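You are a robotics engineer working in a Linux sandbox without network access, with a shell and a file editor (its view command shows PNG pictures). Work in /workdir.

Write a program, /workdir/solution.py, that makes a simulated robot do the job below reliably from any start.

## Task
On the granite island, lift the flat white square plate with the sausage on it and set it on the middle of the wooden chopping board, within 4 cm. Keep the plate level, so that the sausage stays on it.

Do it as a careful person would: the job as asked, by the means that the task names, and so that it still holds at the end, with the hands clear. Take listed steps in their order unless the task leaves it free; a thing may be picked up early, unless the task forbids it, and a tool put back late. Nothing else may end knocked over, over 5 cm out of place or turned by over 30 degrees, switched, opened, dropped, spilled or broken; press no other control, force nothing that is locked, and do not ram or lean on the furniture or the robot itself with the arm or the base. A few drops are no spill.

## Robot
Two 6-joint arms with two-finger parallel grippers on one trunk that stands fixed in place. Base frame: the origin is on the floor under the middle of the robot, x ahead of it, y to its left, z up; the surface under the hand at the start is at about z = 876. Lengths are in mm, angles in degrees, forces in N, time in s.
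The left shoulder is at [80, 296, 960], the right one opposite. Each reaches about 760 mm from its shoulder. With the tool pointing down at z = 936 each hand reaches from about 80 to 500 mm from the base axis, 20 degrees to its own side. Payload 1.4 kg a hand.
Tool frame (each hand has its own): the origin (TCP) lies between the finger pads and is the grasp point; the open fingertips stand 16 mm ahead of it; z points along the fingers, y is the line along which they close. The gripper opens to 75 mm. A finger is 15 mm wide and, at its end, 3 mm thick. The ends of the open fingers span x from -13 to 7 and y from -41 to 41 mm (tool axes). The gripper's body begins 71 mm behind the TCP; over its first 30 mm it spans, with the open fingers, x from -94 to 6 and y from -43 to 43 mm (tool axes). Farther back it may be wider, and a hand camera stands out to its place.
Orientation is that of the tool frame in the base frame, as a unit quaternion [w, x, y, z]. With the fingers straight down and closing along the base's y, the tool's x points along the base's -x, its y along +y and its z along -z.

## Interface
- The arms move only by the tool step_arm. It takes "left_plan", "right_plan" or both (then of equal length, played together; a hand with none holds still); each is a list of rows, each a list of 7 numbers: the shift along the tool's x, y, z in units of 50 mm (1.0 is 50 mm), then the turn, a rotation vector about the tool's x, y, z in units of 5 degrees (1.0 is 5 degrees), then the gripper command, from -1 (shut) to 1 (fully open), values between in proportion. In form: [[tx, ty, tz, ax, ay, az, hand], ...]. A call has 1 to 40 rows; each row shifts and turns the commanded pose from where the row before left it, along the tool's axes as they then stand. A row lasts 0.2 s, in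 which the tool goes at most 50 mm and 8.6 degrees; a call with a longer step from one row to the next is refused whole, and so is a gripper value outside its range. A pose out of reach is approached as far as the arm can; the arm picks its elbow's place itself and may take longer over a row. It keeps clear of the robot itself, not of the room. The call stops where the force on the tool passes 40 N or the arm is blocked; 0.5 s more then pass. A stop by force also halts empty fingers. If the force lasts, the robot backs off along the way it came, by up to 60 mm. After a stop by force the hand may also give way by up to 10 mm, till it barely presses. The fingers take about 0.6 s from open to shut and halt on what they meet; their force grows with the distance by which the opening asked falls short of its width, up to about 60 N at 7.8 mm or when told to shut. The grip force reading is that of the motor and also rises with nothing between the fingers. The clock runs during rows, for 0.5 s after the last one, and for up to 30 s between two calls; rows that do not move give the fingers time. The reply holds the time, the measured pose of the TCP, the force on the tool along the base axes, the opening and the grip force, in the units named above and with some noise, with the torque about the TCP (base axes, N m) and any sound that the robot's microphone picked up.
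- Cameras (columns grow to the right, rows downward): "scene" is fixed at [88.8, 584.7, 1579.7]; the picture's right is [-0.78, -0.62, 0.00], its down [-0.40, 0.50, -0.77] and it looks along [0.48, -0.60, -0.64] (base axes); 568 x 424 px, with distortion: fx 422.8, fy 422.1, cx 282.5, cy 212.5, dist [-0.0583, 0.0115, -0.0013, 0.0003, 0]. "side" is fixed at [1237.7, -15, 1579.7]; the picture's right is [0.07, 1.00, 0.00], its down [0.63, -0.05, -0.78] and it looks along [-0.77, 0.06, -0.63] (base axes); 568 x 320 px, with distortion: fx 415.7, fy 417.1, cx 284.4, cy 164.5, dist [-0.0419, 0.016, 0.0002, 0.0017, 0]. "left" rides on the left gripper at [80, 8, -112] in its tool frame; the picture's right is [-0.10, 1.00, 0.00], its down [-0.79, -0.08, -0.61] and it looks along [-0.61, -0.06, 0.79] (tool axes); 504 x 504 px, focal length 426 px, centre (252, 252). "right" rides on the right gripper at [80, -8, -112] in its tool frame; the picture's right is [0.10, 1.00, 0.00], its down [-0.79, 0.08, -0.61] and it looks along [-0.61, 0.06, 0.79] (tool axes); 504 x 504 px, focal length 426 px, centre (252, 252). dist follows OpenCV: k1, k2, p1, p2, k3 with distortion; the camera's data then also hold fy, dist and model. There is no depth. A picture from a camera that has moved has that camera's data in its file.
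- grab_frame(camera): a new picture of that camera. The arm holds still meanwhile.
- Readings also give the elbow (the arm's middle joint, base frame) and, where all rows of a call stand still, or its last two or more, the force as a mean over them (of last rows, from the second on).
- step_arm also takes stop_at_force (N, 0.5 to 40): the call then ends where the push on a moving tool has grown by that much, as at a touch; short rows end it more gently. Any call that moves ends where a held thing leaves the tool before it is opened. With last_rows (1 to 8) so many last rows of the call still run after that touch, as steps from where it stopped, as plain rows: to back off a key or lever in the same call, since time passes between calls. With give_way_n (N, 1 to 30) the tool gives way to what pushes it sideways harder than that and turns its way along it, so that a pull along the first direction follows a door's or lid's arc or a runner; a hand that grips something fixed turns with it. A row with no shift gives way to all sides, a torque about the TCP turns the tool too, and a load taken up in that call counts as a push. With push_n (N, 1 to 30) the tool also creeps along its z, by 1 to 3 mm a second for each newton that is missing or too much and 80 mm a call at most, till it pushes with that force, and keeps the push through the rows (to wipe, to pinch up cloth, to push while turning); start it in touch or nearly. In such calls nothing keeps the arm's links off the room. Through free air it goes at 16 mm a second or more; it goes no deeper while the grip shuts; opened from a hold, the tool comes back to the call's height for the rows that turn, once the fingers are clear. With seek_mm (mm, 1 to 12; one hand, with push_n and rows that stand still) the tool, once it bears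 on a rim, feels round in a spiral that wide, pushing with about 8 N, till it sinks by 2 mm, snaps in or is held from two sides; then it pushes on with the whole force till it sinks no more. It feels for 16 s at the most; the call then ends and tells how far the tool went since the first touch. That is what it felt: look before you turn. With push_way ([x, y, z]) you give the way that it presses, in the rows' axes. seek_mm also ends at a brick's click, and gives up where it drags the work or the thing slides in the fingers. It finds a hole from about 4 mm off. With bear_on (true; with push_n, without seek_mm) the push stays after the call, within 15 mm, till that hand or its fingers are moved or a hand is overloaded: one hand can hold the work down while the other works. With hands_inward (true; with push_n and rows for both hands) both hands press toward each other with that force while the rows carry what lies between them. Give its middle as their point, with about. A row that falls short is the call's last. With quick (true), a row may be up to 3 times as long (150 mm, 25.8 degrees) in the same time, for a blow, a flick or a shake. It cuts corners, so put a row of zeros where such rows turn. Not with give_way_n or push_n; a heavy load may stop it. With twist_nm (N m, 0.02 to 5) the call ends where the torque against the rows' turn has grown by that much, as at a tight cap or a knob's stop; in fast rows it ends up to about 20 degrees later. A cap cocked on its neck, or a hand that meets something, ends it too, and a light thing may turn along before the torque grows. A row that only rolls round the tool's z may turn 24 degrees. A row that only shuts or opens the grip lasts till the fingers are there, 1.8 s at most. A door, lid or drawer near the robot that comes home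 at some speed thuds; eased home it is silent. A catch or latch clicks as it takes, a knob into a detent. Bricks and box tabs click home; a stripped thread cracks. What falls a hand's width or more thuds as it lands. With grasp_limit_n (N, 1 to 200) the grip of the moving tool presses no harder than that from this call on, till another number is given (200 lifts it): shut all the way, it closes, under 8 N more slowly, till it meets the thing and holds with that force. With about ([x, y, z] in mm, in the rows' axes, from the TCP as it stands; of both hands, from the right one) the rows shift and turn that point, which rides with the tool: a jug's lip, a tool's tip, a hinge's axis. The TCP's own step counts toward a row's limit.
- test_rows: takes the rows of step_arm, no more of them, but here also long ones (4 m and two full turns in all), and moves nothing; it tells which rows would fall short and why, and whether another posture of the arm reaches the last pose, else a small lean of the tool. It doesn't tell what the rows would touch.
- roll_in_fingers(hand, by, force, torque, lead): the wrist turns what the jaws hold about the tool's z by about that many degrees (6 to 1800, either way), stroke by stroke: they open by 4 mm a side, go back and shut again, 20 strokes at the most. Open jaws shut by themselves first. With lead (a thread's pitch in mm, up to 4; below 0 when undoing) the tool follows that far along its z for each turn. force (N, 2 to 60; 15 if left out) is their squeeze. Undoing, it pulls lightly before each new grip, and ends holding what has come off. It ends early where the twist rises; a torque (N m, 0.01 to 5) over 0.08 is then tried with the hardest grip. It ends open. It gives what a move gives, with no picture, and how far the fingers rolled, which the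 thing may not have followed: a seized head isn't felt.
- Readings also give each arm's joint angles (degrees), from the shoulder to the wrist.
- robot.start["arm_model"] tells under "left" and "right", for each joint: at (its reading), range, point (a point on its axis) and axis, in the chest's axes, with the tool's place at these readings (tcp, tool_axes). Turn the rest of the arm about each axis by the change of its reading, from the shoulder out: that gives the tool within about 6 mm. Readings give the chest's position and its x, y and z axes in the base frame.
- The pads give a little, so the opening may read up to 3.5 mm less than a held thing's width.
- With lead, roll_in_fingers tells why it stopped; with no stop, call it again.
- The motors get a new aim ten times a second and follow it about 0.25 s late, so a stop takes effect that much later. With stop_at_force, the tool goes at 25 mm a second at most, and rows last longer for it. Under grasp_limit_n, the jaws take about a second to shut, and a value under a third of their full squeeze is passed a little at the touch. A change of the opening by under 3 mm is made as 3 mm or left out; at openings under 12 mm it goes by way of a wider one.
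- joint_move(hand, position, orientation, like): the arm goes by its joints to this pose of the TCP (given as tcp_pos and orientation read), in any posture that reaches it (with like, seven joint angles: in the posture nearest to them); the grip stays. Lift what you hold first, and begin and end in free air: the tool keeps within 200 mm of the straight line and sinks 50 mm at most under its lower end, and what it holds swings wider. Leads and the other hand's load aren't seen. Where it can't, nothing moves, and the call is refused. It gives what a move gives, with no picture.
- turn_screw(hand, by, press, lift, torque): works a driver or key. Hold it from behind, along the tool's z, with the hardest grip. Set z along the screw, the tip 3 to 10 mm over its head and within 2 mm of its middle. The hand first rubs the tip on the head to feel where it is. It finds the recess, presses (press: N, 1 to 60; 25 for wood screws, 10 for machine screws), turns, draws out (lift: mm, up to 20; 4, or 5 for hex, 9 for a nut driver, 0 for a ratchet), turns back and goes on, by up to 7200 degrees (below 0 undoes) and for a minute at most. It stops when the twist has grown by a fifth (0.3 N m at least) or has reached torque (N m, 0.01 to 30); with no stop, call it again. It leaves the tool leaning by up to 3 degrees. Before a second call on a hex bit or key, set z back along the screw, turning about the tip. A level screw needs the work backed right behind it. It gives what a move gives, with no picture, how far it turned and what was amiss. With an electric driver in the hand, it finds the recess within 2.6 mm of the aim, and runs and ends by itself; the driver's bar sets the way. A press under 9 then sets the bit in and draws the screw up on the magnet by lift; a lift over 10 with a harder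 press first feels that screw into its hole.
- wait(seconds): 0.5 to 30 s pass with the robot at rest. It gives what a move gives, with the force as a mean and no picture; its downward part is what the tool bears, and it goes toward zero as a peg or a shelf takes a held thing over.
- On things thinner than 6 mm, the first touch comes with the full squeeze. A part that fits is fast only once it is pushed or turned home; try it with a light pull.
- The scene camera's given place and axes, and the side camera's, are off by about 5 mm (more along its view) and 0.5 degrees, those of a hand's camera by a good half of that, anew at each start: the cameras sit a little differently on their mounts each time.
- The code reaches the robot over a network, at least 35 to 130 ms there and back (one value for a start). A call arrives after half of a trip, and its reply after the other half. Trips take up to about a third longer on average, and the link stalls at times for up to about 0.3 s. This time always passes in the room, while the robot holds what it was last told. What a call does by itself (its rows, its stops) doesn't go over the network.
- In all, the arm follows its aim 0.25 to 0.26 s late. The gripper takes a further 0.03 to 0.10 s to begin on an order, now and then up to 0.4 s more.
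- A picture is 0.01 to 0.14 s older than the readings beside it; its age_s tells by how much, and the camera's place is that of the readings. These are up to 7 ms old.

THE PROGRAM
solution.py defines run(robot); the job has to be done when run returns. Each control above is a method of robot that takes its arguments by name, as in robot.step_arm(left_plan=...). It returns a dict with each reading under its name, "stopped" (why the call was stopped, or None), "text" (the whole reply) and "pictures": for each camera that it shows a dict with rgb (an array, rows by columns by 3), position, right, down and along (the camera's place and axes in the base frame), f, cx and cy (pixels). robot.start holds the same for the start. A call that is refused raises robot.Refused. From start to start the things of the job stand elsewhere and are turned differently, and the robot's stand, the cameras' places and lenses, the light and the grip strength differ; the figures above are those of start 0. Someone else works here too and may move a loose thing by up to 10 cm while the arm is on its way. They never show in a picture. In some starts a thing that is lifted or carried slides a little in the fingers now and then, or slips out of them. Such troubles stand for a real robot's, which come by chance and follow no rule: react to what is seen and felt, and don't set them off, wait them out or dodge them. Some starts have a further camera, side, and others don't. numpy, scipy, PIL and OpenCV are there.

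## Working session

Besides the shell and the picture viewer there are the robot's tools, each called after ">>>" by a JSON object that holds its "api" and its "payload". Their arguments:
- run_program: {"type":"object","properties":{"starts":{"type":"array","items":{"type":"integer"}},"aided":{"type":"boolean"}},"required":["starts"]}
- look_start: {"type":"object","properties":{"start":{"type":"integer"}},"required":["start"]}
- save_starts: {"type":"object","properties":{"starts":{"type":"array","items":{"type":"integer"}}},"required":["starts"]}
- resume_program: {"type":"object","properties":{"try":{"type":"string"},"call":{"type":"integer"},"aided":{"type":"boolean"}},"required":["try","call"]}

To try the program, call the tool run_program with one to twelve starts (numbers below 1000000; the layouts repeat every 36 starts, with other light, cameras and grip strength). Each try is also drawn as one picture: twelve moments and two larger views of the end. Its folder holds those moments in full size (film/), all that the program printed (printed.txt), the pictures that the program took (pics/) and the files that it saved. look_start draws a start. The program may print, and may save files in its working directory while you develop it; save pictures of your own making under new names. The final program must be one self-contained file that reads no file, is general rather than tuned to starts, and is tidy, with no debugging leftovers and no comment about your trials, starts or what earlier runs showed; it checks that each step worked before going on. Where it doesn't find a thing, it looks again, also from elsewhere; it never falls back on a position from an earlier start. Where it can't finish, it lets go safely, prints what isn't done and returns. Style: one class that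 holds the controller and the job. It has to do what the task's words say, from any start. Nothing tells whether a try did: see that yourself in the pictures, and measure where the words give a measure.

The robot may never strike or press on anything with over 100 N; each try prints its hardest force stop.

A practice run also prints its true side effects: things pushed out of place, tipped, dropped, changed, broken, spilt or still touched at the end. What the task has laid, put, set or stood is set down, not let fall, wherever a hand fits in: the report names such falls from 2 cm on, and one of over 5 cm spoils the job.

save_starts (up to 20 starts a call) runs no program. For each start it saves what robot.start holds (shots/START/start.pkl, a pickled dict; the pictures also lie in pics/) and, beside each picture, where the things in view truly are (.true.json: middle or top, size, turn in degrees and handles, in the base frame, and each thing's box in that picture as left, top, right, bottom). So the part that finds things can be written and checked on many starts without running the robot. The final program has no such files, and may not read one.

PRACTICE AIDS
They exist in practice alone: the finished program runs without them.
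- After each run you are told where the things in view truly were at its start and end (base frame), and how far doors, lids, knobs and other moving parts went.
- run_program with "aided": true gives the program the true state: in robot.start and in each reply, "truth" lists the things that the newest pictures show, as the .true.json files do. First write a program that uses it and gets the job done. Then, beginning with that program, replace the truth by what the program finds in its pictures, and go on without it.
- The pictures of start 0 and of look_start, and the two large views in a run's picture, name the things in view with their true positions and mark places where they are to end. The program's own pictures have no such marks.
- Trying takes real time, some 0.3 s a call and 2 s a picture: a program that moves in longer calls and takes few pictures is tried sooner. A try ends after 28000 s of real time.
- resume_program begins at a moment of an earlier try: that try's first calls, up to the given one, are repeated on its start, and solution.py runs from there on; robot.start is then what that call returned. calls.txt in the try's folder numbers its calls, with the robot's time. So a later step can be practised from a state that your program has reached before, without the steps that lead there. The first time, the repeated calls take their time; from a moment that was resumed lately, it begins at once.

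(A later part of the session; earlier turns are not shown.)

```bash
cd /workdir && cat main.py && cat tail.py
```

```text
"""Carry the square plate with the sausage to the middle of the chopping board.

The left hand pinches the plate's rim from the side, one finger above and one below.
Poses are pairs (position in mm, 3 x 3 axes as columns) in the base frame. The plate's
frame lies in the middle of its rim plane, the board's in the middle of its top.
"""
import cv2
import numpy as np
from scipy.ndimage import map_coordinates
from scipy.spatial.transform import Rotation

UP = np.array([0.0, 0.0, 1.0])
FLAT = np.array([1.0, 1.0, 0.0])

COUNTER_Z = 914.0
PLATE_HALF = 113.5
PLATE_POWER = 4.6           # the rim is a superellipse
PLATE_HEIGHT = 22.0
BOARD_HALF = np.array([180.0, 125.0])
BOARD_HEIGHT = 22.0
BOARD_Z = COUNTER_Z + BOARD_HEIGHT
CARRY_Z = BOARD_Z + PLATE_HEIGHT + 17.0

FULL_GAP = 75.0
ENTRY_GAP = 32.0
GRIP_PITCH = 27.0           # the fingers point down along the slope of the rim
GRIP_DEPTH = 26.0           # how far the lower fingertip goes in under the rim
SLANTS = (0, -8, -15, -22)  # slanting the fingers across the rim gives the arm more reach

FREE_Z = 995.0              # the fingertips clear the things on the counter from here up
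RIGHT_REST = (250.0, -400.0, FREE_Z)
LOOKOUTS = (((330, 200, 1030), 0, 38), ((400, 260, 1140), 15, 45), ((440, 300, 1120), 45, 40))     # place, yaw, pitch

RESTING = (50, 50, 6, 0.5, 0.5, 15)     # doubt about a pose: x, y, z in mm, turns in degrees
LOOSE = (30, 30, 20, 5, 5, 10)
NEAR = (8, 8, 6, 1.5, 1.5, 3)
PINCHED = (4, 3, 3, 4, 4, 4)


class PlateJob:
    def __init__(self, robot):
        self.robot = robot
        self.state = robot.start
        self.arm_model = robot.start["arm_model"]
        self.command = {hand: self.pose(hand) for hand in ("left", "right")}
        self.opening = {hand: FULL_GAP for hand in ("left", "right")}
        self.offset, self.skew = np.zeros(3), np.eye(3)     # from the left hand's read pose to its true one
        self.mounts = {name: np.zeros(3) for name in ("scene", "side") if name in robot.start["pictures"]}
        self.touched = False        # whether the plate may have left the counter
        self.first_hold = None      # the plate's pose in the left hand's frame, as gripped
        self.held = None            # and as last seen
        self.board = None

    # Geometry

    @staticmethod
    def turn(degrees):
        return Rotation.from_rotvec(np.radians(degrees)).as_matrix()

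    @staticmethod
    def turn_of(matrix):
        return np.degrees(Rotation.from_matrix(matrix).as_rotvec())

    @staticmethod
    def yaw_of(direction):
        return np.degrees(np.arctan2(direction[1], direction[0]))

    @staticmethod
    def limited(vector, length):
        return vector * min(1.0, length / max(np.linalg.norm(vector), 1e-9))

    @staticmethod
    def ramp(values, low, high):
        return np.clip((values - low) / (high - low), 0.0, 1.0)

    def sideways(self, yaw, pitch):
        """Tool axes with one finger above the other and the camera on the left."""
        return self.turn(yaw * UP) @ self.turn([0, pitch, 0]) @ np.array([[0.0, 0, 1], [1, 0, 0], [0, 1, 0]])

    @staticmethod
    def tilt_of(axes):
        return np.degrees(np.arccos(min(axes[2, 2], 1.0)))

    def levelling(self, axes, normal=UP):
        """The smallest turn that brings the z of these axes onto the normal."""
        return self.turn(np.degrees(np.cross(axes[:, 2], normal)))

    def facing(self, plate, yaw):
        """The same plate, with its x axis the one of the four that is nearest to the yaw."""
        quarters = np.round((yaw - self.yaw_of(plate[1][:, 0])) / 90)
        return plate[0], plate[1] @ self.turn(90 * quarters * UP)

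    @staticmethod
    def outline(thing, count=160):
        """Points round the top edge of the plate or the board, in its own frame, and their outward normals."""
        if thing == "plate":
            angle = np.linspace(0, 2 * np.pi, count, endpoint=False)
            ray = np.c_[np.cos(angle), np.sin(angle)]
            points = PLATE_HALF * ray / np.linalg.norm(ray, PLATE_POWER, axis=1, keepdims=True)
            normals = np.sign(ray) * abs(ray) ** (PLATE_POWER - 1)
            normals /= np.linalg.norm(normals, axis=1, keepdims=True)
        else:
            normals = np.repeat([[1.0, 0], [0, 1], [-1, 0], [0, -1]], count // 4, axis=0)
            along = np.tile(np.linspace(-0.92, 0.92, count // 4), 4)[:, None]
            points = (normals + along * normals[:, ::-1] * [-1, 1]) * BOARD_HALF
        return np.c_[points, np.zeros(count)], np.c_[normals, np.zeros(count)]

    # Arms

    def pose(self, hand):
        w, x, y, z = self.state[hand + "_orientation"]
        return np.array(self.state[hand + "_tcp_pos"], float), Rotation.from_quat([x, y, z, w]).as_matrix()

    def hand_pose(self):
        position, axes = self.pose("left")
        return position + self.offset, self.skew @ axes

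    def correct_hand(self, believed, actual):
        """Mend the left hand's pose so that the plate, where the hand believes it, gets its actual place and tilt."""
        tcp, turn = self.hand_pose()[0], self.levelling(believed[1], actual[1][:, 2])
        self.offset = self.offset + actual[0] - tcp - turn @ (believed[0] - tcp)
        self.skew = turn @ self.skew
        return actual[0], turn @ believed[1]

    def joint_points(self, hand):
        model = self.arm_model[hand]
        axes, shift, points = np.eye(3), np.zeros(3), []
        for angle, at, point, axis in zip(self.state[hand + "_joint angles"], model["at"], model["point"], model["axis"]):
            points.append(axes @ point + shift)
            step = self.turn(np.array(axis) * (angle - at))
            shift = shift + axes @ (point - step @ point)
            axes = axes @ step
        return np.array(points) + self.state["chest position"]

    def rows(self, start, end, gaps, step_mm, step_deg, at_least=1):
        """Rows for a straight move between two poses, the opening going from gaps[0] to gaps[1]."""
        shift, spin = end[0] - start[0], self.turn_of(start[1].T @ end[1])
        count = int(np.ceil(max(at_least, np.linalg.norm(shift) / step_mm, np.linalg.norm(spin) / step_deg)))
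        rows = []
        for k in range(count):
            axes = start[1] @ self.turn(spin * k / count)
            gap = gaps[0] + (gaps[1] - gaps[0]) * (k + 1) / count
            rows.append([*(shift @ axes / count / 50), *(spin / count / 5), np.clip(2 * gap / FULL_GAP - 1, -1, 1)])
        return np.array(rows).tolist()

    def move(self, hand, position, axes, gap=None, step_mm=35.0, step_deg=7.0, at_least=1, rest=0):
        """Send the commanded pose straight to the given one. Tells whether it got there."""
        gap = self.opening[hand] if gap is None else gap
        before, start, end = self.pose(hand), self.command[hand], (np.array(position, float), axes)
        rows = self.rows(start, end, (self.opening[hand], gap), step_mm, step_deg, at_least)
        rows += [[0.0] * 6 + rows[-1][6:]] * rest
        self.command[hand], self.opening[hand] = end, gap
        for first in range(0, len(rows), 40):
            self.state = self.robot.step_arm(**{hand + "_plan": rows[first:first + 40]})
            if self.state["stopped"] or "out of reach" in self.state["text"]:
                now = self.pose(hand)
                loaded = hand == "left" and self.held is not None and self.pinching()
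                self.command[hand] = (now[0] + start[0] - before[0], start[1] @ before[1].T @ now[1]) if loaded else now
                return False
        return True

    def steer(self, position, axes, gap=None, step_mm=35.0, step_deg=7.0, tries=1):
        """Move the left hand by what it lacks to the given true pose, which makes up for sag and friction."""
        for attempt in range(tries):
            now, now_axes = self.hand_pose()
            turn = self.skew.T @ axes @ now_axes.T @ self.skew
            if attempt and np.linalg.norm(position - now) < 2.0 and np.linalg.norm(self.turn_of(turn)) < 1.0:
                break
            aim, aim_axes = self.command["left"]
            lead = self.limited(aim - self.pose("left")[0], 15.0 if self.held is None else 100.0)
            if not self.move("left", position - self.offset + lead, turn @ aim_axes, gap, step_mm, step_deg):
                return False
        return True

    def reachable(self, *poses):
        rows, start = [], self.command["left"]
        for position, axes in poses:
            end = position - self.offset, self.skew.T @ axes
            rows += self.rows(start, end, (ENTRY_GAP, ENTRY_GAP), 200.0, 45.0)
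            start = end
        return "short" not in self.robot.test_rows(left_plan=rows)["text"]

    def pinching(self):
        return 0.8 < self.state["left_finger_gap"] < 10.0

    # Pictures

    @staticmethod
    def project(view, points):
        local = (points - view["position"]) @ view["axes"]
        depth = np.maximum(local[:, 2], 1.0)
        x, y = local[:, 0] / depth, local[:, 1] / depth
        k1, k2, p1, p2, k3 = view["dist"]
        r2 = np.minimum(x * x + y * y, 1.5)
        scale = 1 + r2 * (k1 + r2 * (k2 + r2 * k3))
        u = x * scale + 2 * p1 * x * y + p2 * (r2 + 2 * x * x)
        v = y * scale + 2 * p2 * x * y + p1 * (r2 + 2 * y * y)
        return np.c_[u, v] * view["focal"] + view["centre"]

    @staticmethod
    def sample(image, pixels):
        return map_coordinates(image, [pixels[..., 1], pixels[..., 0]], order=1, mode="constant")

    def look(self, camera):
        return self.make_view(camera, self.robot.grab_frame(camera=camera)["pictures"][camera])

    def make_view(self, camera, picture):
        """A picture's camera data, its maps of china, wood and sausage colour, and where the robot hides nothing."""
        rgb = cv2.GaussianBlur(picture["rgb"].astype(np.float32), (0, 0), 0.8) + 4
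        red, green, blue = np.log(rgb).transpose(2, 0, 1)
        level = rgb / np.percentile(rgb[..., 1], 98.5)
        white = self.ramp(abs(red - blue), 0.32, 0.2) * self.ramp(level.min(2), 0.45, 0.65)
        wood = (self.ramp(red - blue, 0.15, 0.3) * self.ramp(2 * green - red - blue, -0.14, -0.03)
                * self.ramp(level[..., 1], 0.3, 0.45))
        view = {"camera": camera,
                "position": np.array(picture["position"], float),
                "axes": np.c_[picture["right"], picture["down"], picture["along"]],
                "focal": np.array([picture["f"], picture.get("fy", picture["f"])]),
                "centre": np.array([picture["cx"], picture["cy"]]) - 0.5,
                "dist": picture.get("dist", np.zeros(5)),
                "colour": {"plate": white, "board": wood},
                "contrast": {"plate": level[..., 2], "board": 0.5 * wood},
                "meat": self.ramp(red - green, 0.3, 0.5) * self.ramp(level[..., 0], 0.3, 0.45),
                "clear": np.ones(red.shape, np.float32)}
        for hand in ("left", "right"):
            self.hide_arm(view, hand)
        if camera == "left":
            view["position"] = self.hand_pose()[0] + self.skew @ (view["position"] - self.pose("left")[0])
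            view["axes"] = self.skew @ view["axes"]
        else:
            view["position"] += self.mounts[camera]
        return view

    def hide(self, view, points, margin):
        """Mark the hull of these points as hidden."""
        if ((points - view["position"]) @ view["axes"][:, 2]).min() > 5:
            hull = cv2.convexHull(self.project(view, points).clip(-5000, 5000).astype(np.int32))
            cv2.fillConvexPoly(view["clear"], hull, 0)
            cv2.polylines(view["clear"], [hull], True, 0, 2 * margin)

    def hide_arm(self, view, hand):
        tcp, axes = self.pose(hand)
        own = view["camera"] == hand
        finger = np.array([(-4, 0, 16), (4, 0, 16), (-4, 3, 16), (4, 3, 16), (-22, 0, 0), (5, 0, -5),
                           (-75, 0, -50), (-8, 0, -60), (-70, 33, -48), (-8, 33, -48), (-8, 33, -60)], float)
        finger[:, 1] += self.state[hand + "_finger_gap"] / 2
        body = np.array([(x, y, z) for x in (-94, 6) for y in (-55, 55) for z in (-62, -90)], float)
        for part in (finger, finger * [1, -1, 1], body):
            self.hide(view, tcp + part @ axes.T, 10 if own else 4)
        if own:
            return
        joints = self.joint_points(hand)
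        motor, lens = tcp + axes @ [-44, 0, -100], tcp + axes @ [90, 0, -120]
        for start, end, radius in ((joints[0], joints[3], 45), (joints[3], joints[4], 45), (joints[4], joints[5], 45),
                                   (joints[6], motor, 42), (motor, lens, 22)):
            points = np.linspace(start, end, 12)
            for pixel, depth in zip(self.project(view, points), (points - view["position"]) @ view["axes"][:, 2]):
                if depth > 60 and abs(pixel).max() < 5000:
                    cv2.circle(view["clear"], (int(pixel[0]), int(pixel[1])), int(radius * view["focal"][0] / depth), 0, -1)

    def candidates(self, view, thing, height):
        """Likely level poses of the thing, from sliding its shape over the picture as seen from above."""
        cell = 6.0
        xs, ys = np.arange(150, 1200, cell), np.arange(-600, 850, cell)
        grid = np.stack([*np.meshgrid(xs, ys), np.full((len(ys), len(xs)), height)], -1)
        pixels = self.project(view, grid.reshape(-1, 3)).reshape(len(ys), len(xs), 2)
        seen = self.sample(view["clear"], pixels) * ((grid - view["position"]) @ view["axes"][:, 2] > 30)
        match = (2 * self.sample(view["colour"][thing], pixels) - 1) * seen
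        edge = self.outline(thing)[0]
        size = int(np.linalg.norm(edge, axis=1).max() / cell) + 9
        yaws = np.arange(-40, 50, 10) if thing == "plate" else np.arange(-90, 90, 6)
        scores = []
        for yaw in yaws:
            inside = np.zeros((2 * size + 1, 2 * size + 1), np.float32)
            cv2.fillConvexPoly(inside, np.rint((edge @ self.turn(yaw * UP).T)[:, :2] / cell + size).astype(np.int32), 1)
            ring = cv2.dilate(inside, np.ones((9, 9))) - inside
            kernel = inside / inside.sum() - 0.5 * ring / ring.sum()
            scores.append(cv2.filter2D(match, -1, kernel, borderType=cv2.BORDER_CONSTANT))
        score, best_yaw = np.max(scores, 0), yaws[np.argmax(scores, 0)]
        if thing == "plate":
            score += 2 * np.minimum(cv2.blur(self.sample(view["meat"], pixels) * seen, (17, 17)), 0.25) - 0.3
        found = []
        while len(found) < 4 and score.max() > 0.1:
            best = np.unravel_index(score.argmax(), score.shape)
            found.append((grid[best], self.turn(best_yaw[best] * UP)))
            score[np.linalg.norm(grid - grid[best], axis=2) < 90] = -1
        return found

    def find_edges(self, view, thing, pixels, outward, radius):
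        """Along each outward line, the step to the thing's clearest edge and how far it can be trusted."""
        steps = np.arange(-radius, radius + 0.1, 0.5)
        out = outward[:, None]
        line = pixels[:, None] + steps[:, None] * out
< truncated lines 295-350 >
..., thing, hint):
        """Search a whole picture for the thing, also where the hint puts it. Gives its pose or None."""
        fixed = view["camera"] in self.mounts
        doubt = RESTING if fixed and thing == "board" else LOOSE
        height = COUNTER_Z + PLATE_HEIGHT if hint is None else hint[0][2]
        best, least = None, 0.3
        for guess in ([] if hint is None else [hint]) + self.candidates(view, thing, height):
            fit = self.fit(view, thing, guess, doubt, 12 if fixed else 30)
            right_colour = fit["fill"] > 0.35 and fit["meat"] > 0.1 if thing == "plate" else fit["fill"] > 0.8
            if right_colour and fit["valid"] and fit["support"] > max(least, 0.45 - 0.15 * (fit["agree"] > 0.85)):
                best, least = fit["pose"], fit["support"] + 0.04
        return best

    def settle(self, view, pose, height):
        """The pose of a thing that is known to lie level at this height, found along its line of sight."""
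        turn = self.levelling(pose[1])
        ray = pose[0] - view["position"]
        if view["camera"] not in self.mounts:
            ray = turn @ ray
        return view["position"] + ray * (height - view["position"][2]) / ray[2], turn @ pose[1]

    def observe(self, cameras, hint=None):
        """Gives the plate's pose and the board's as these cameras see them, or None for one that isn't seen."""
        plates, boards = [], []
        for camera in cameras:
            view = self.look(camera)
            plate = self.find(view, "plate", hint)
            if plate is not None:
                rim = self.outline("plate")[0]
                self.hide(view, plate[0] + np.r_[rim, 0.75 * rim - PLATE_HEIGHT * UP] @ plate[1].T, 4)
                if camera not in self.mounts:
                    plate = self.settle(view, plate, self.floor_under(plate[0]) + PLATE_HEIGHT)
                elif not self.touched:
                    # The plate on the counter tells how far the camera sits off its given place.
                    actual = plates[0] if plates else self.settle(view, plate, COUNTER_Z + PLATE_HEIGHT)
                    self.mounts[camera] += actual[0] - plate[0]
                    view["position"] += actual[0] - plate[0]
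                    plate = actual
                plates.append(self.facing(plate, self.yaw_of((plates or [plate])[0][1][:, 0])))
            board = self.find(view, "board", self.board)
            if board is not None:
                boards.append(self.settle(view, board, BOARD_Z))
        plate = board = None
        if plates:
            plate = np.mean([p[0] for p in plates], 0), Rotation.from_matrix([p[1] for p in plates]).mean().as_matrix()
        if boards:
            board = self.board = np.mean([b[0] for b in boards], 0), boards[0][1]
        return plate, board

    def floor_under(self, point):
        on_board = self.board is not None and (abs((point - self.board[0]) @ self.board[1])[:2] < BOARD_HALF).all()
        return BOARD_Z if on_board else COUNTER_Z

    # The job

    def rise(self, hand):
        position, axes = self.command[hand]
        if position[2] < FREE_Z:
            self.move(hand, [*position[:2], FREE_Z], axes)

    def go_to_lookout(self, place, yaw, pitch):
        self.rise("left")
        return self.move("left", place, self.sideways(yaw, pitch), ENTRY_GAP)

    def survey(self):
        """Find the resting plate and the board. If one is hidden, the left arm moves and its camera looks too."""
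        plate, board = self.observe(self.mounts)
        for lookout in LOOKOUTS:
            for cameras in (self.mounts, ["left"]):
                if plate is not None and board is not None:
                    return plate
                if cameras is self.mounts:
                    self.go_to_lookout(*lookout)
                plate, board = (old if new is None else new for old, new in zip((plate, board), self.observe(cameras)))
        return None if board is None else plate

    def easy_yaw(self, point):
        """The way that the fingers point when the arm reaches this point at ease."""
        return np.clip(self.yaw_of(point - [0, 240, 0]), -20, 15)

    def entry_pose(self, plate, slant, depth, height):
        """The hand's pose with the lower fingertip depth inside the rim and height over the plate's foot."""
        centre, axes = plate
        tool = axes @ self.sideways(0, GRIP_PITCH) @ self.turn([0, slant, 0])
        return centre + axes @ [depth - PLATE_HALF, 0, height - PLATE_HEIGHT] - tool @ [0, -ENTRY_GAP / 2 - 3, 16], tool

    def view_pose(self, plate, slant):
        """The hand's pose from which its camera sees most of the plate."""
        yaw = self.yaw_of(plate[1][:, 0]) + slant
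        return plate[0] + self.turn((yaw - 10) * UP) @ [-165, 55, 125], self.sideways(yaw, 38)

    def choose_grip(self, plate):
        """The plate with its x axis pointing in from the side to grip, and the fingers' slant; or None."""
        plate = self.facing(plate, self.easy_yaw(plate[0]))
        for quarter in (0, -90, 90):
            turned = plate[0], plate[1] @ self.turn(quarter * UP)
            for slant in SLANTS:
                position, axes = self.entry_pose(turned, slant, GRIP_DEPTH + 10, 0)
                lifting = position + 120 * UP, self.turn(-10 * turned[1][:, 1]) @ axes
                if self.reachable(self.view_pose(turned, slant), self.entry_pose(turned, slant, -22, 28), (position, axes), lifting):
                    return turned, slant
        return None

    def pick(self, plate):
        self.go_to_lookout(*LOOKOUTS[0])
        grip = self.choose_grip(plate)
        if grip is None or not self.steer(*self.view_pose(*grip)):
            return False
        plate, slant = grip
        seen = self.find(self.look("left"), "plate", plate)
        if seen is None or np.linalg.norm(seen[0] - plate[0]) > 50:
            return False
        plate = self.correct_hand(self.facing(seen, self.yaw_of(plate[1][:, 0])), plate)
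        for depth, height, step_mm, tries in ((-22, 28, 30, 1), (-12, 5, 12, 3), (GRIP_DEPTH, 1.5, 8, 2)):
            if not self.steer(*self.entry_pose(plate, slant, depth, height), ENTRY_GAP, step_mm, tries=tries):
                return False
            fit = self.fit(self.look("left"), "plate", plate, NEAR, 25)
            if not fit["valid"]:
                return False
            plate = self.correct_hand(fit["pose"], plate)
        self.touched = True
        aim, axes = self.command["left"]
        self.move("left", aim - 9 * axes[:, 1] + 3 * axes[:, 2], axes, 0.0, at_least=5, rest=3)
        if not self.pinching():
            return False
        self.held = self.first_hold = self.in_hand(plate)
        held = self.check_hold()
        self.first_hold = self.held
        return held

    def in_hand(self, plate):
        tcp, axes = self.hand_pose()
        return (plate[0] - tcp) @ axes, axes.T @ plate[1]

    def held_plate(self, held=None):
        tcp, axes = self.hand_pose()
        centre, turned = held or self.held
        return tcp + axes @ centre, axes @ turned

    def check_hold(self):
        if not self.pinching():
            return False
        view, least = self.look("left"), 0.1
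        for held, reach in ((self.first_hold, 8), (self.first_hold, 40), (self.held, 8), (self.held, 40)):
            fit = self.fit(view, "plate", self.held_plate(held), PINCHED, reach, self.hand_pose()[0])
            if fit["support"] > least and fit["agree"] > 0.45:
                self.held, least = self.in_hand(fit["pose"]), fit["support"] + 0.03
        return True

    def hand_for(self, centre, yaw):
        """The hand's pose that holds the plate level there."""
        axes = self.turn(yaw * UP) @ self.held[1].T
        return centre - axes @ self.held[0], axes

    def carry(self):
        """Lift the plate and bring it over the board's middle, a step at a time, watched by all cameras."""
        spot, axes = self.held_plate()
        yaw = self.yaw_of(axes[:, 0])
        height = CARRY_Z - 10       # the joints' friction lets the hand rise once it moves sideways
        for _ in range(30):
            centre, axes = self.held_plate()
            way = (self.board[0] - centre) * FLAT
            goal_z, pace = min(height, centre[2] + 25), (7, 1)
            if centre[2] > CARRY_Z - 15 and self.tilt_of(axes) < 4:
                if np.linalg.norm(way) < 8:
                    return True
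                share = min(1.0, 60 / np.linalg.norm(way))
                spot, height, pace = centre + share * way, CARRY_Z, (14, 2)
                yaw += share * (self.easy_yaw(self.board[0]) - self.yaw_of(self.hand_for(spot, yaw)[1][:, 2]))
            goal = np.array([*spot[:2], goal_z])
            moved = self.steer(*self.hand_for(goal, yaw), None, *pace)
            if not self.check_hold() or not moved:
                return False
            believed = self.held_plate()
            if believed[0][2] > BOARD_Z + 10:
                plate = self.observe(self.mounts, believed)[0]
                if plate is not None and np.linalg.norm(plate[0] - believed[0]) < 40:
                    self.correct_hand(believed, plate)
        return False

    def set_down(self):
        """Lower the plate level, then take the arm's lift off it till the hand bears down a little."""
        centre, axes = self.held_plate()
        position, axes = self.hand_for(np.array([*centre[:2], self.floor_under(centre) + PLATE_HEIGHT]), self.yaw_of(axes[:, 0]))
        self.steer(position, axes, step_mm=5, step_deg=1)
        self.move("left", position - self.offset, self.skew.T @ axes, step_mm=6, step_deg=1)
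        for _ in range(5):
            aim, aim_axes = self.command["left"]
            press = self.pose("left")[0][2] - aim[2]
            if press > 3:
                break
            self.move("left", aim - (7 - press) * UP, aim_axes, step_mm=4)

    def let_go(self):
        position, axes = self.pose("left")
        self.held = None
        self.move("left", position + 7 * axes[:, 1], self.command["left"][1], ENTRY_GAP, at_least=5, rest=2)

    def withdraw(self):
        aim, axes = self.command["left"]
        back = np.cross(UP, np.cross(UP, axes[:, 1]))
        back /= np.linalg.norm(back)
        if aim[2] < FREE_Z:
            self.move("left", aim + 50 * back + 4 * UP, axes, step_mm=10)
            self.move("left", aim + 70 * back + 90 * UP, axes, step_mm=25)

    def placed(self, plate):
        return np.linalg.norm((plate[0] - self.board[0])[:2]) < 25 and self.tilt_of(plate[1]) < 4

    def work(self):
        self.rise("right")
        self.move("right", RIGHT_REST, self.command["right"][1])
        plate = self.survey()
        for _ in range(5):
            if plate is None or self.placed(plate):
                break
            if self.pick(plate):
                self.carry()
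            if self.opening["left"] == 0:
                if self.held is not None and self.pinching():
                    self.set_down()
                self.let_go()
            self.withdraw()
            self.go_to_lookout(*LOOKOUTS[0])
            plate = self.survey()
        if plate is None:
            print("Not done: the plate with the sausage or the board could not be found.")
        elif not self.placed(plate):
            print("Not done: the plate is not on the middle of the board.")
        else:
            print(f"Done: the plate stands {np.linalg.norm((plate[0] - self.board[0])[:2]):.0f} mm from the board's middle.")


def run(robot):
    PlateJob(robot).work()


import pickle, inspect
np.set_printoptions(precision=1, suppress=True, linewidth=220)
LOG = []
NO_SIDE = True
def say(*a): LOG.append(' '.join(str(x) for x in a))
class Dev(PlateJob):
    log = []
    def tr(s, r, name='square plate'):
        for t in r.get('truth', []) or []:
            if t['name'] == name:
                return 'TRUE', t.get('centre', t.get('top')), t['yaw'], t.get('tilt')
        return ()
    def move(s, hand, *a, **k):
        ok = super().move(hand, *a, **k)
        p, R = s.pose(hand); c, C = s.command[hand]; st = s.state
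        who = [f.function for f in inspect.stack()[1:4] if f.function not in ('steer', 'move')][0]
        say(f"{who} {hand[0]} t{st['time']}", p.round(), 'lag', (p - c).round(), s.turn_of(R @ C.T).round(), 'Fz', st[hand + '_ft_force'][2], 'gap', st[hand + '_finger_gap'], st[hand + '_grasp_force'], '' if ok else 'FAIL ' + str(st['stopped']),
              [l for l in st['text'].split('\n') if any(w in l for w in ('sound', 'reach', 'heard', 'thud', 'slip'))] or '')
        return ok
    def look(s, camera):
        r = s.robot.grab_frame(camera=camera)
        s.raw = r
        s.log.append(dict(tag=str(len(s.log)), pics={camera: r['pictures'][camera]}, state={k: v for k, v in s.state.items() if k != 'pictures'}, skew=s.skew, offset=s.offset, mounts={k: v.copy() for k, v in s.mounts.items()}, held=s.held, truth=r.get('truth'), fits=[]))
        return s.make_view(camera, r['pictures'][camera])
    def show(s, view, thing, f):
        x = ''
        if view['camera'] == 'left' and thing == 'plate':
            p, R = s.hand_pose(); x = f"tool {((f['pose'][0]-p)@R).round()}"
            if s.first_hold is not None and s.held is not None: x += f" d{s.turn_of(s.first_hold[1].T @ R.T @ f['pose'][1])}"
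        say(f"   #{len(s.log)-1} {view['camera']} {thing}", f['pose'][0].round(), s.turn_of(f['pose'][1]), f"s{f['support']:.2f} a{f['agree']:.2f}", '' if f['valid'] else 'INVALID', x, *s.tr(s.raw, 'square plate' if thing == 'plate' else 'board'))
    def fit(s, view, thing, guess, doubt, reach, pivot=None):
        f = super().fit(view, thing, guess, doubt, reach, pivot)
        s.log[-1]['fits'].append(dict(f, thing=thing, guess=guess, doubt=doubt, reach=reach, pivot=pivot))
        if inspect.stack()[1].function == 'pick': s.show(view, thing, f)
        s.view = view
        return f
    def check_hold(s):
        ok = super().check_hold()
        if ok:
            fs = s.log[-1]['fits']; hp = s.held_plate()[0]
            f = min(fs, key=lambda f: np.linalg.norm(f['pose'][0] - hp)); s.show(s.view, 'plate', f)
            if np.linalg.norm(f['pose'][0] - hp) > .01: say('   HOLD UNSEEN')
        return ok
    def choose_grip(s, plate):
        g = super().choose_grip(plate); say('grip', g and (round(s.yaw_of(g[0][1][:, 0])), g[1])); return g
    def find(s, view, thing, hint):
        p = super().find(view, thing, hint)
        if p is None: say(f"   #{len(s.log)-1} {view['camera']} {thing} NOT FOUND", *s.tr(s.raw, 'square plate' if thing == 'plate' else 'board'))
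        else: s.show(view, thing, [f for f in s.log[-1]['fits'] if f['pose'] is p][0])
        return p
def run(robot):
    if NO_SIDE: robot.start['pictures'].pop('side', None)
    d = Dev(robot)
    try: d.work()
    finally:
        open('dev.txt','w').write('\n'.join(LOG)+'\n')
        pickle.dump(dict(log=d.log, arm_model=d.arm_model), open('log.pkl', 'wb'))
```

```bash
cd /workdir && sed -n 290,355p main.py; cat rep.py; ls runs
```

```text
        """Along each outward line, the step to the thing's clearest edge and how far it can be trusted."""
        steps = np.arange(-radius, radius + 0.1, 0.5)
        out = outward[:, None]
        line = pixels[:, None] + steps[:, None] * out
        contrast, colour = view["contrast"][thing], view["colour"][thing]
        drop = self.sample(contrast, line - 1.5 * out) - self.sample(contrast, line + 1.5 * out)
        drop *= self.sample(colour, line - 3 * out) * (self.sample(view["clear"], line + 2 * out) > 0.99)
        drop *= 1 - 0.7 * self.sample(colour, line + 4 * out)
        pick = (drop * (1 - 0.5 * (steps / radius) ** 2)).argmax(1)
        return steps[pick], self.ramp(drop[np.arange(len(pick)), pick], 0.04, 0.15)

    def fit(self, view, thing, guess, doubt, reach, pivot=None):
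        """Pull the thing's outline onto the picture's edges, searching up to reach pixels from the guess."""
        centre, axes = guess
        pivot = centre if pivot is None else pivot
        points, normals = self.outline(thing)
        inner = np.concatenate([points * scale for scale in np.linspace(0.1, 0.9, 9)])
        slack = np.zeros(len(points))
        if thing == "board":
            # On a side that faces the camera, the wood ends at the top or at the foot, as the light falls.
            facing = (((view["position"] - centre) @ axes - points) * normals).sum(1) > 0
            top, points = points, points - np.outer(facing, UP) * BOARD_HEIGHT / 2
            slack = np.linalg.norm(np.subtract(*(self.project(view, centre + p @ axes.T) for p in (top, points))), axis=1)
        prior = np.array(doubt, float) ** -2

        def posed(change):
            turn = axes @ self.turn(change[3:]) @ axes.T
            return pivot + turn @ (centre - pivot) + axes @ change[:3], turn @ axes

        def drawn(change, local):
            position, turned = posed(change)
            return self.project(view, position + local @ turned.T)

        change = np.zeros(6)
        for radius in np.maximum(reach * 0.7 ** np.arange(12), 4.0 + min(slack.max(), 12.0)):
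            pixels = drawn(change, points)
            outward = (drawn(change, points + np.cross(UP, normals)) - pixels)[:, ::-1] * [-1, 1]
            outward *= np.sign(((drawn(change, points + normals) - pixels) * outward).sum(1, keepdims=True))
            outward /= np.maximum(np.linalg.norm(outward, axis=1, keepdims=True), 1e-9)
            steps, trust = self.find_edges(view, thing, pixels, outward, radius)
            edges = pixels + steps[:, None] * outward
            for _ in range(3):
                pixels = drawn(change, points)
                miss = ((edges - pixels) * outward).sum(1)
                miss -= np.clip(miss, -slack, slack)
                slope = np.stack([((drawn(change + 0.05 * d, points) - pixels) * outward).sum(1) / 0.05 for d in np.eye(6)], 1)
                weight = trust / (1 + (4 * miss / radius) ** 2) ** 2 / (max(radius / 4, 2.0) + slack) ** 2
                change += np.linalg.solve(slope.T @ (slope * weight[:, None]) + np.diag(prior),
                                          slope.T @ (weight * miss) - prior * change)
        visible = self.sample(view["clear"], pixels) > 0.99
        good = visible & (trust > 0.3) & (abs(miss) < 2.5)
        face = drawn(change, inner)
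        shown = self.sample(view["clear"], face)
        fill, meat = ((self.sample(image, face) * shown).sum() / max(shown.sum(), 1.0)
                      for image in (view["colour"][thing], view["meat"]))
        agree = good.sum() / max(visible.sum(), 1)
        return {"pose": posed(change), "support": good.mean(), "agree": agree, "fill": fill, "meat": meat, "pix": pixels, "good": good,
                "valid": agree > 0.55 and good.mean() > 0.15}

    def find(self, view, thing, hint):
        """Search a whole picture for the thing, also where the hint puts it. Gives its pose or None."""
        fixed = view["camera"] in self.mounts
        doubt = RESTING if fixed and thing == "board" else LOOSE
        height = COUNTER_Z + PLATE_HEIGHT if hint is None else hint[0][2]
        best, least = None, 0.3
        for guess in ([] if hint is None else [hint]) + self.candidates(view, thing, height):
def rep(old,new,path='main.py'):
    s=open(path).read();assert s.count(old)==1,(s.count(old),old);open(path,'w').write(s.replace(old,new))
def between(a,b,new,path='main.py'):
    s=open(path).read();i=s.index(a);k=s.index(b,i);open(path,'w').write(s[:i]+new+s[k:])
003_start2
004_start2
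005_start2
006_start2
007_start2
008_start0
008_start13
008_start21
008_start29
008_start3
008_start4
009_start0
010_start40
010_start41
010_start42
010_start43
010_start44
010_start45
010_start46
010_start47
011_start40
012_start40
013_start40
014_start40
015_start40
```

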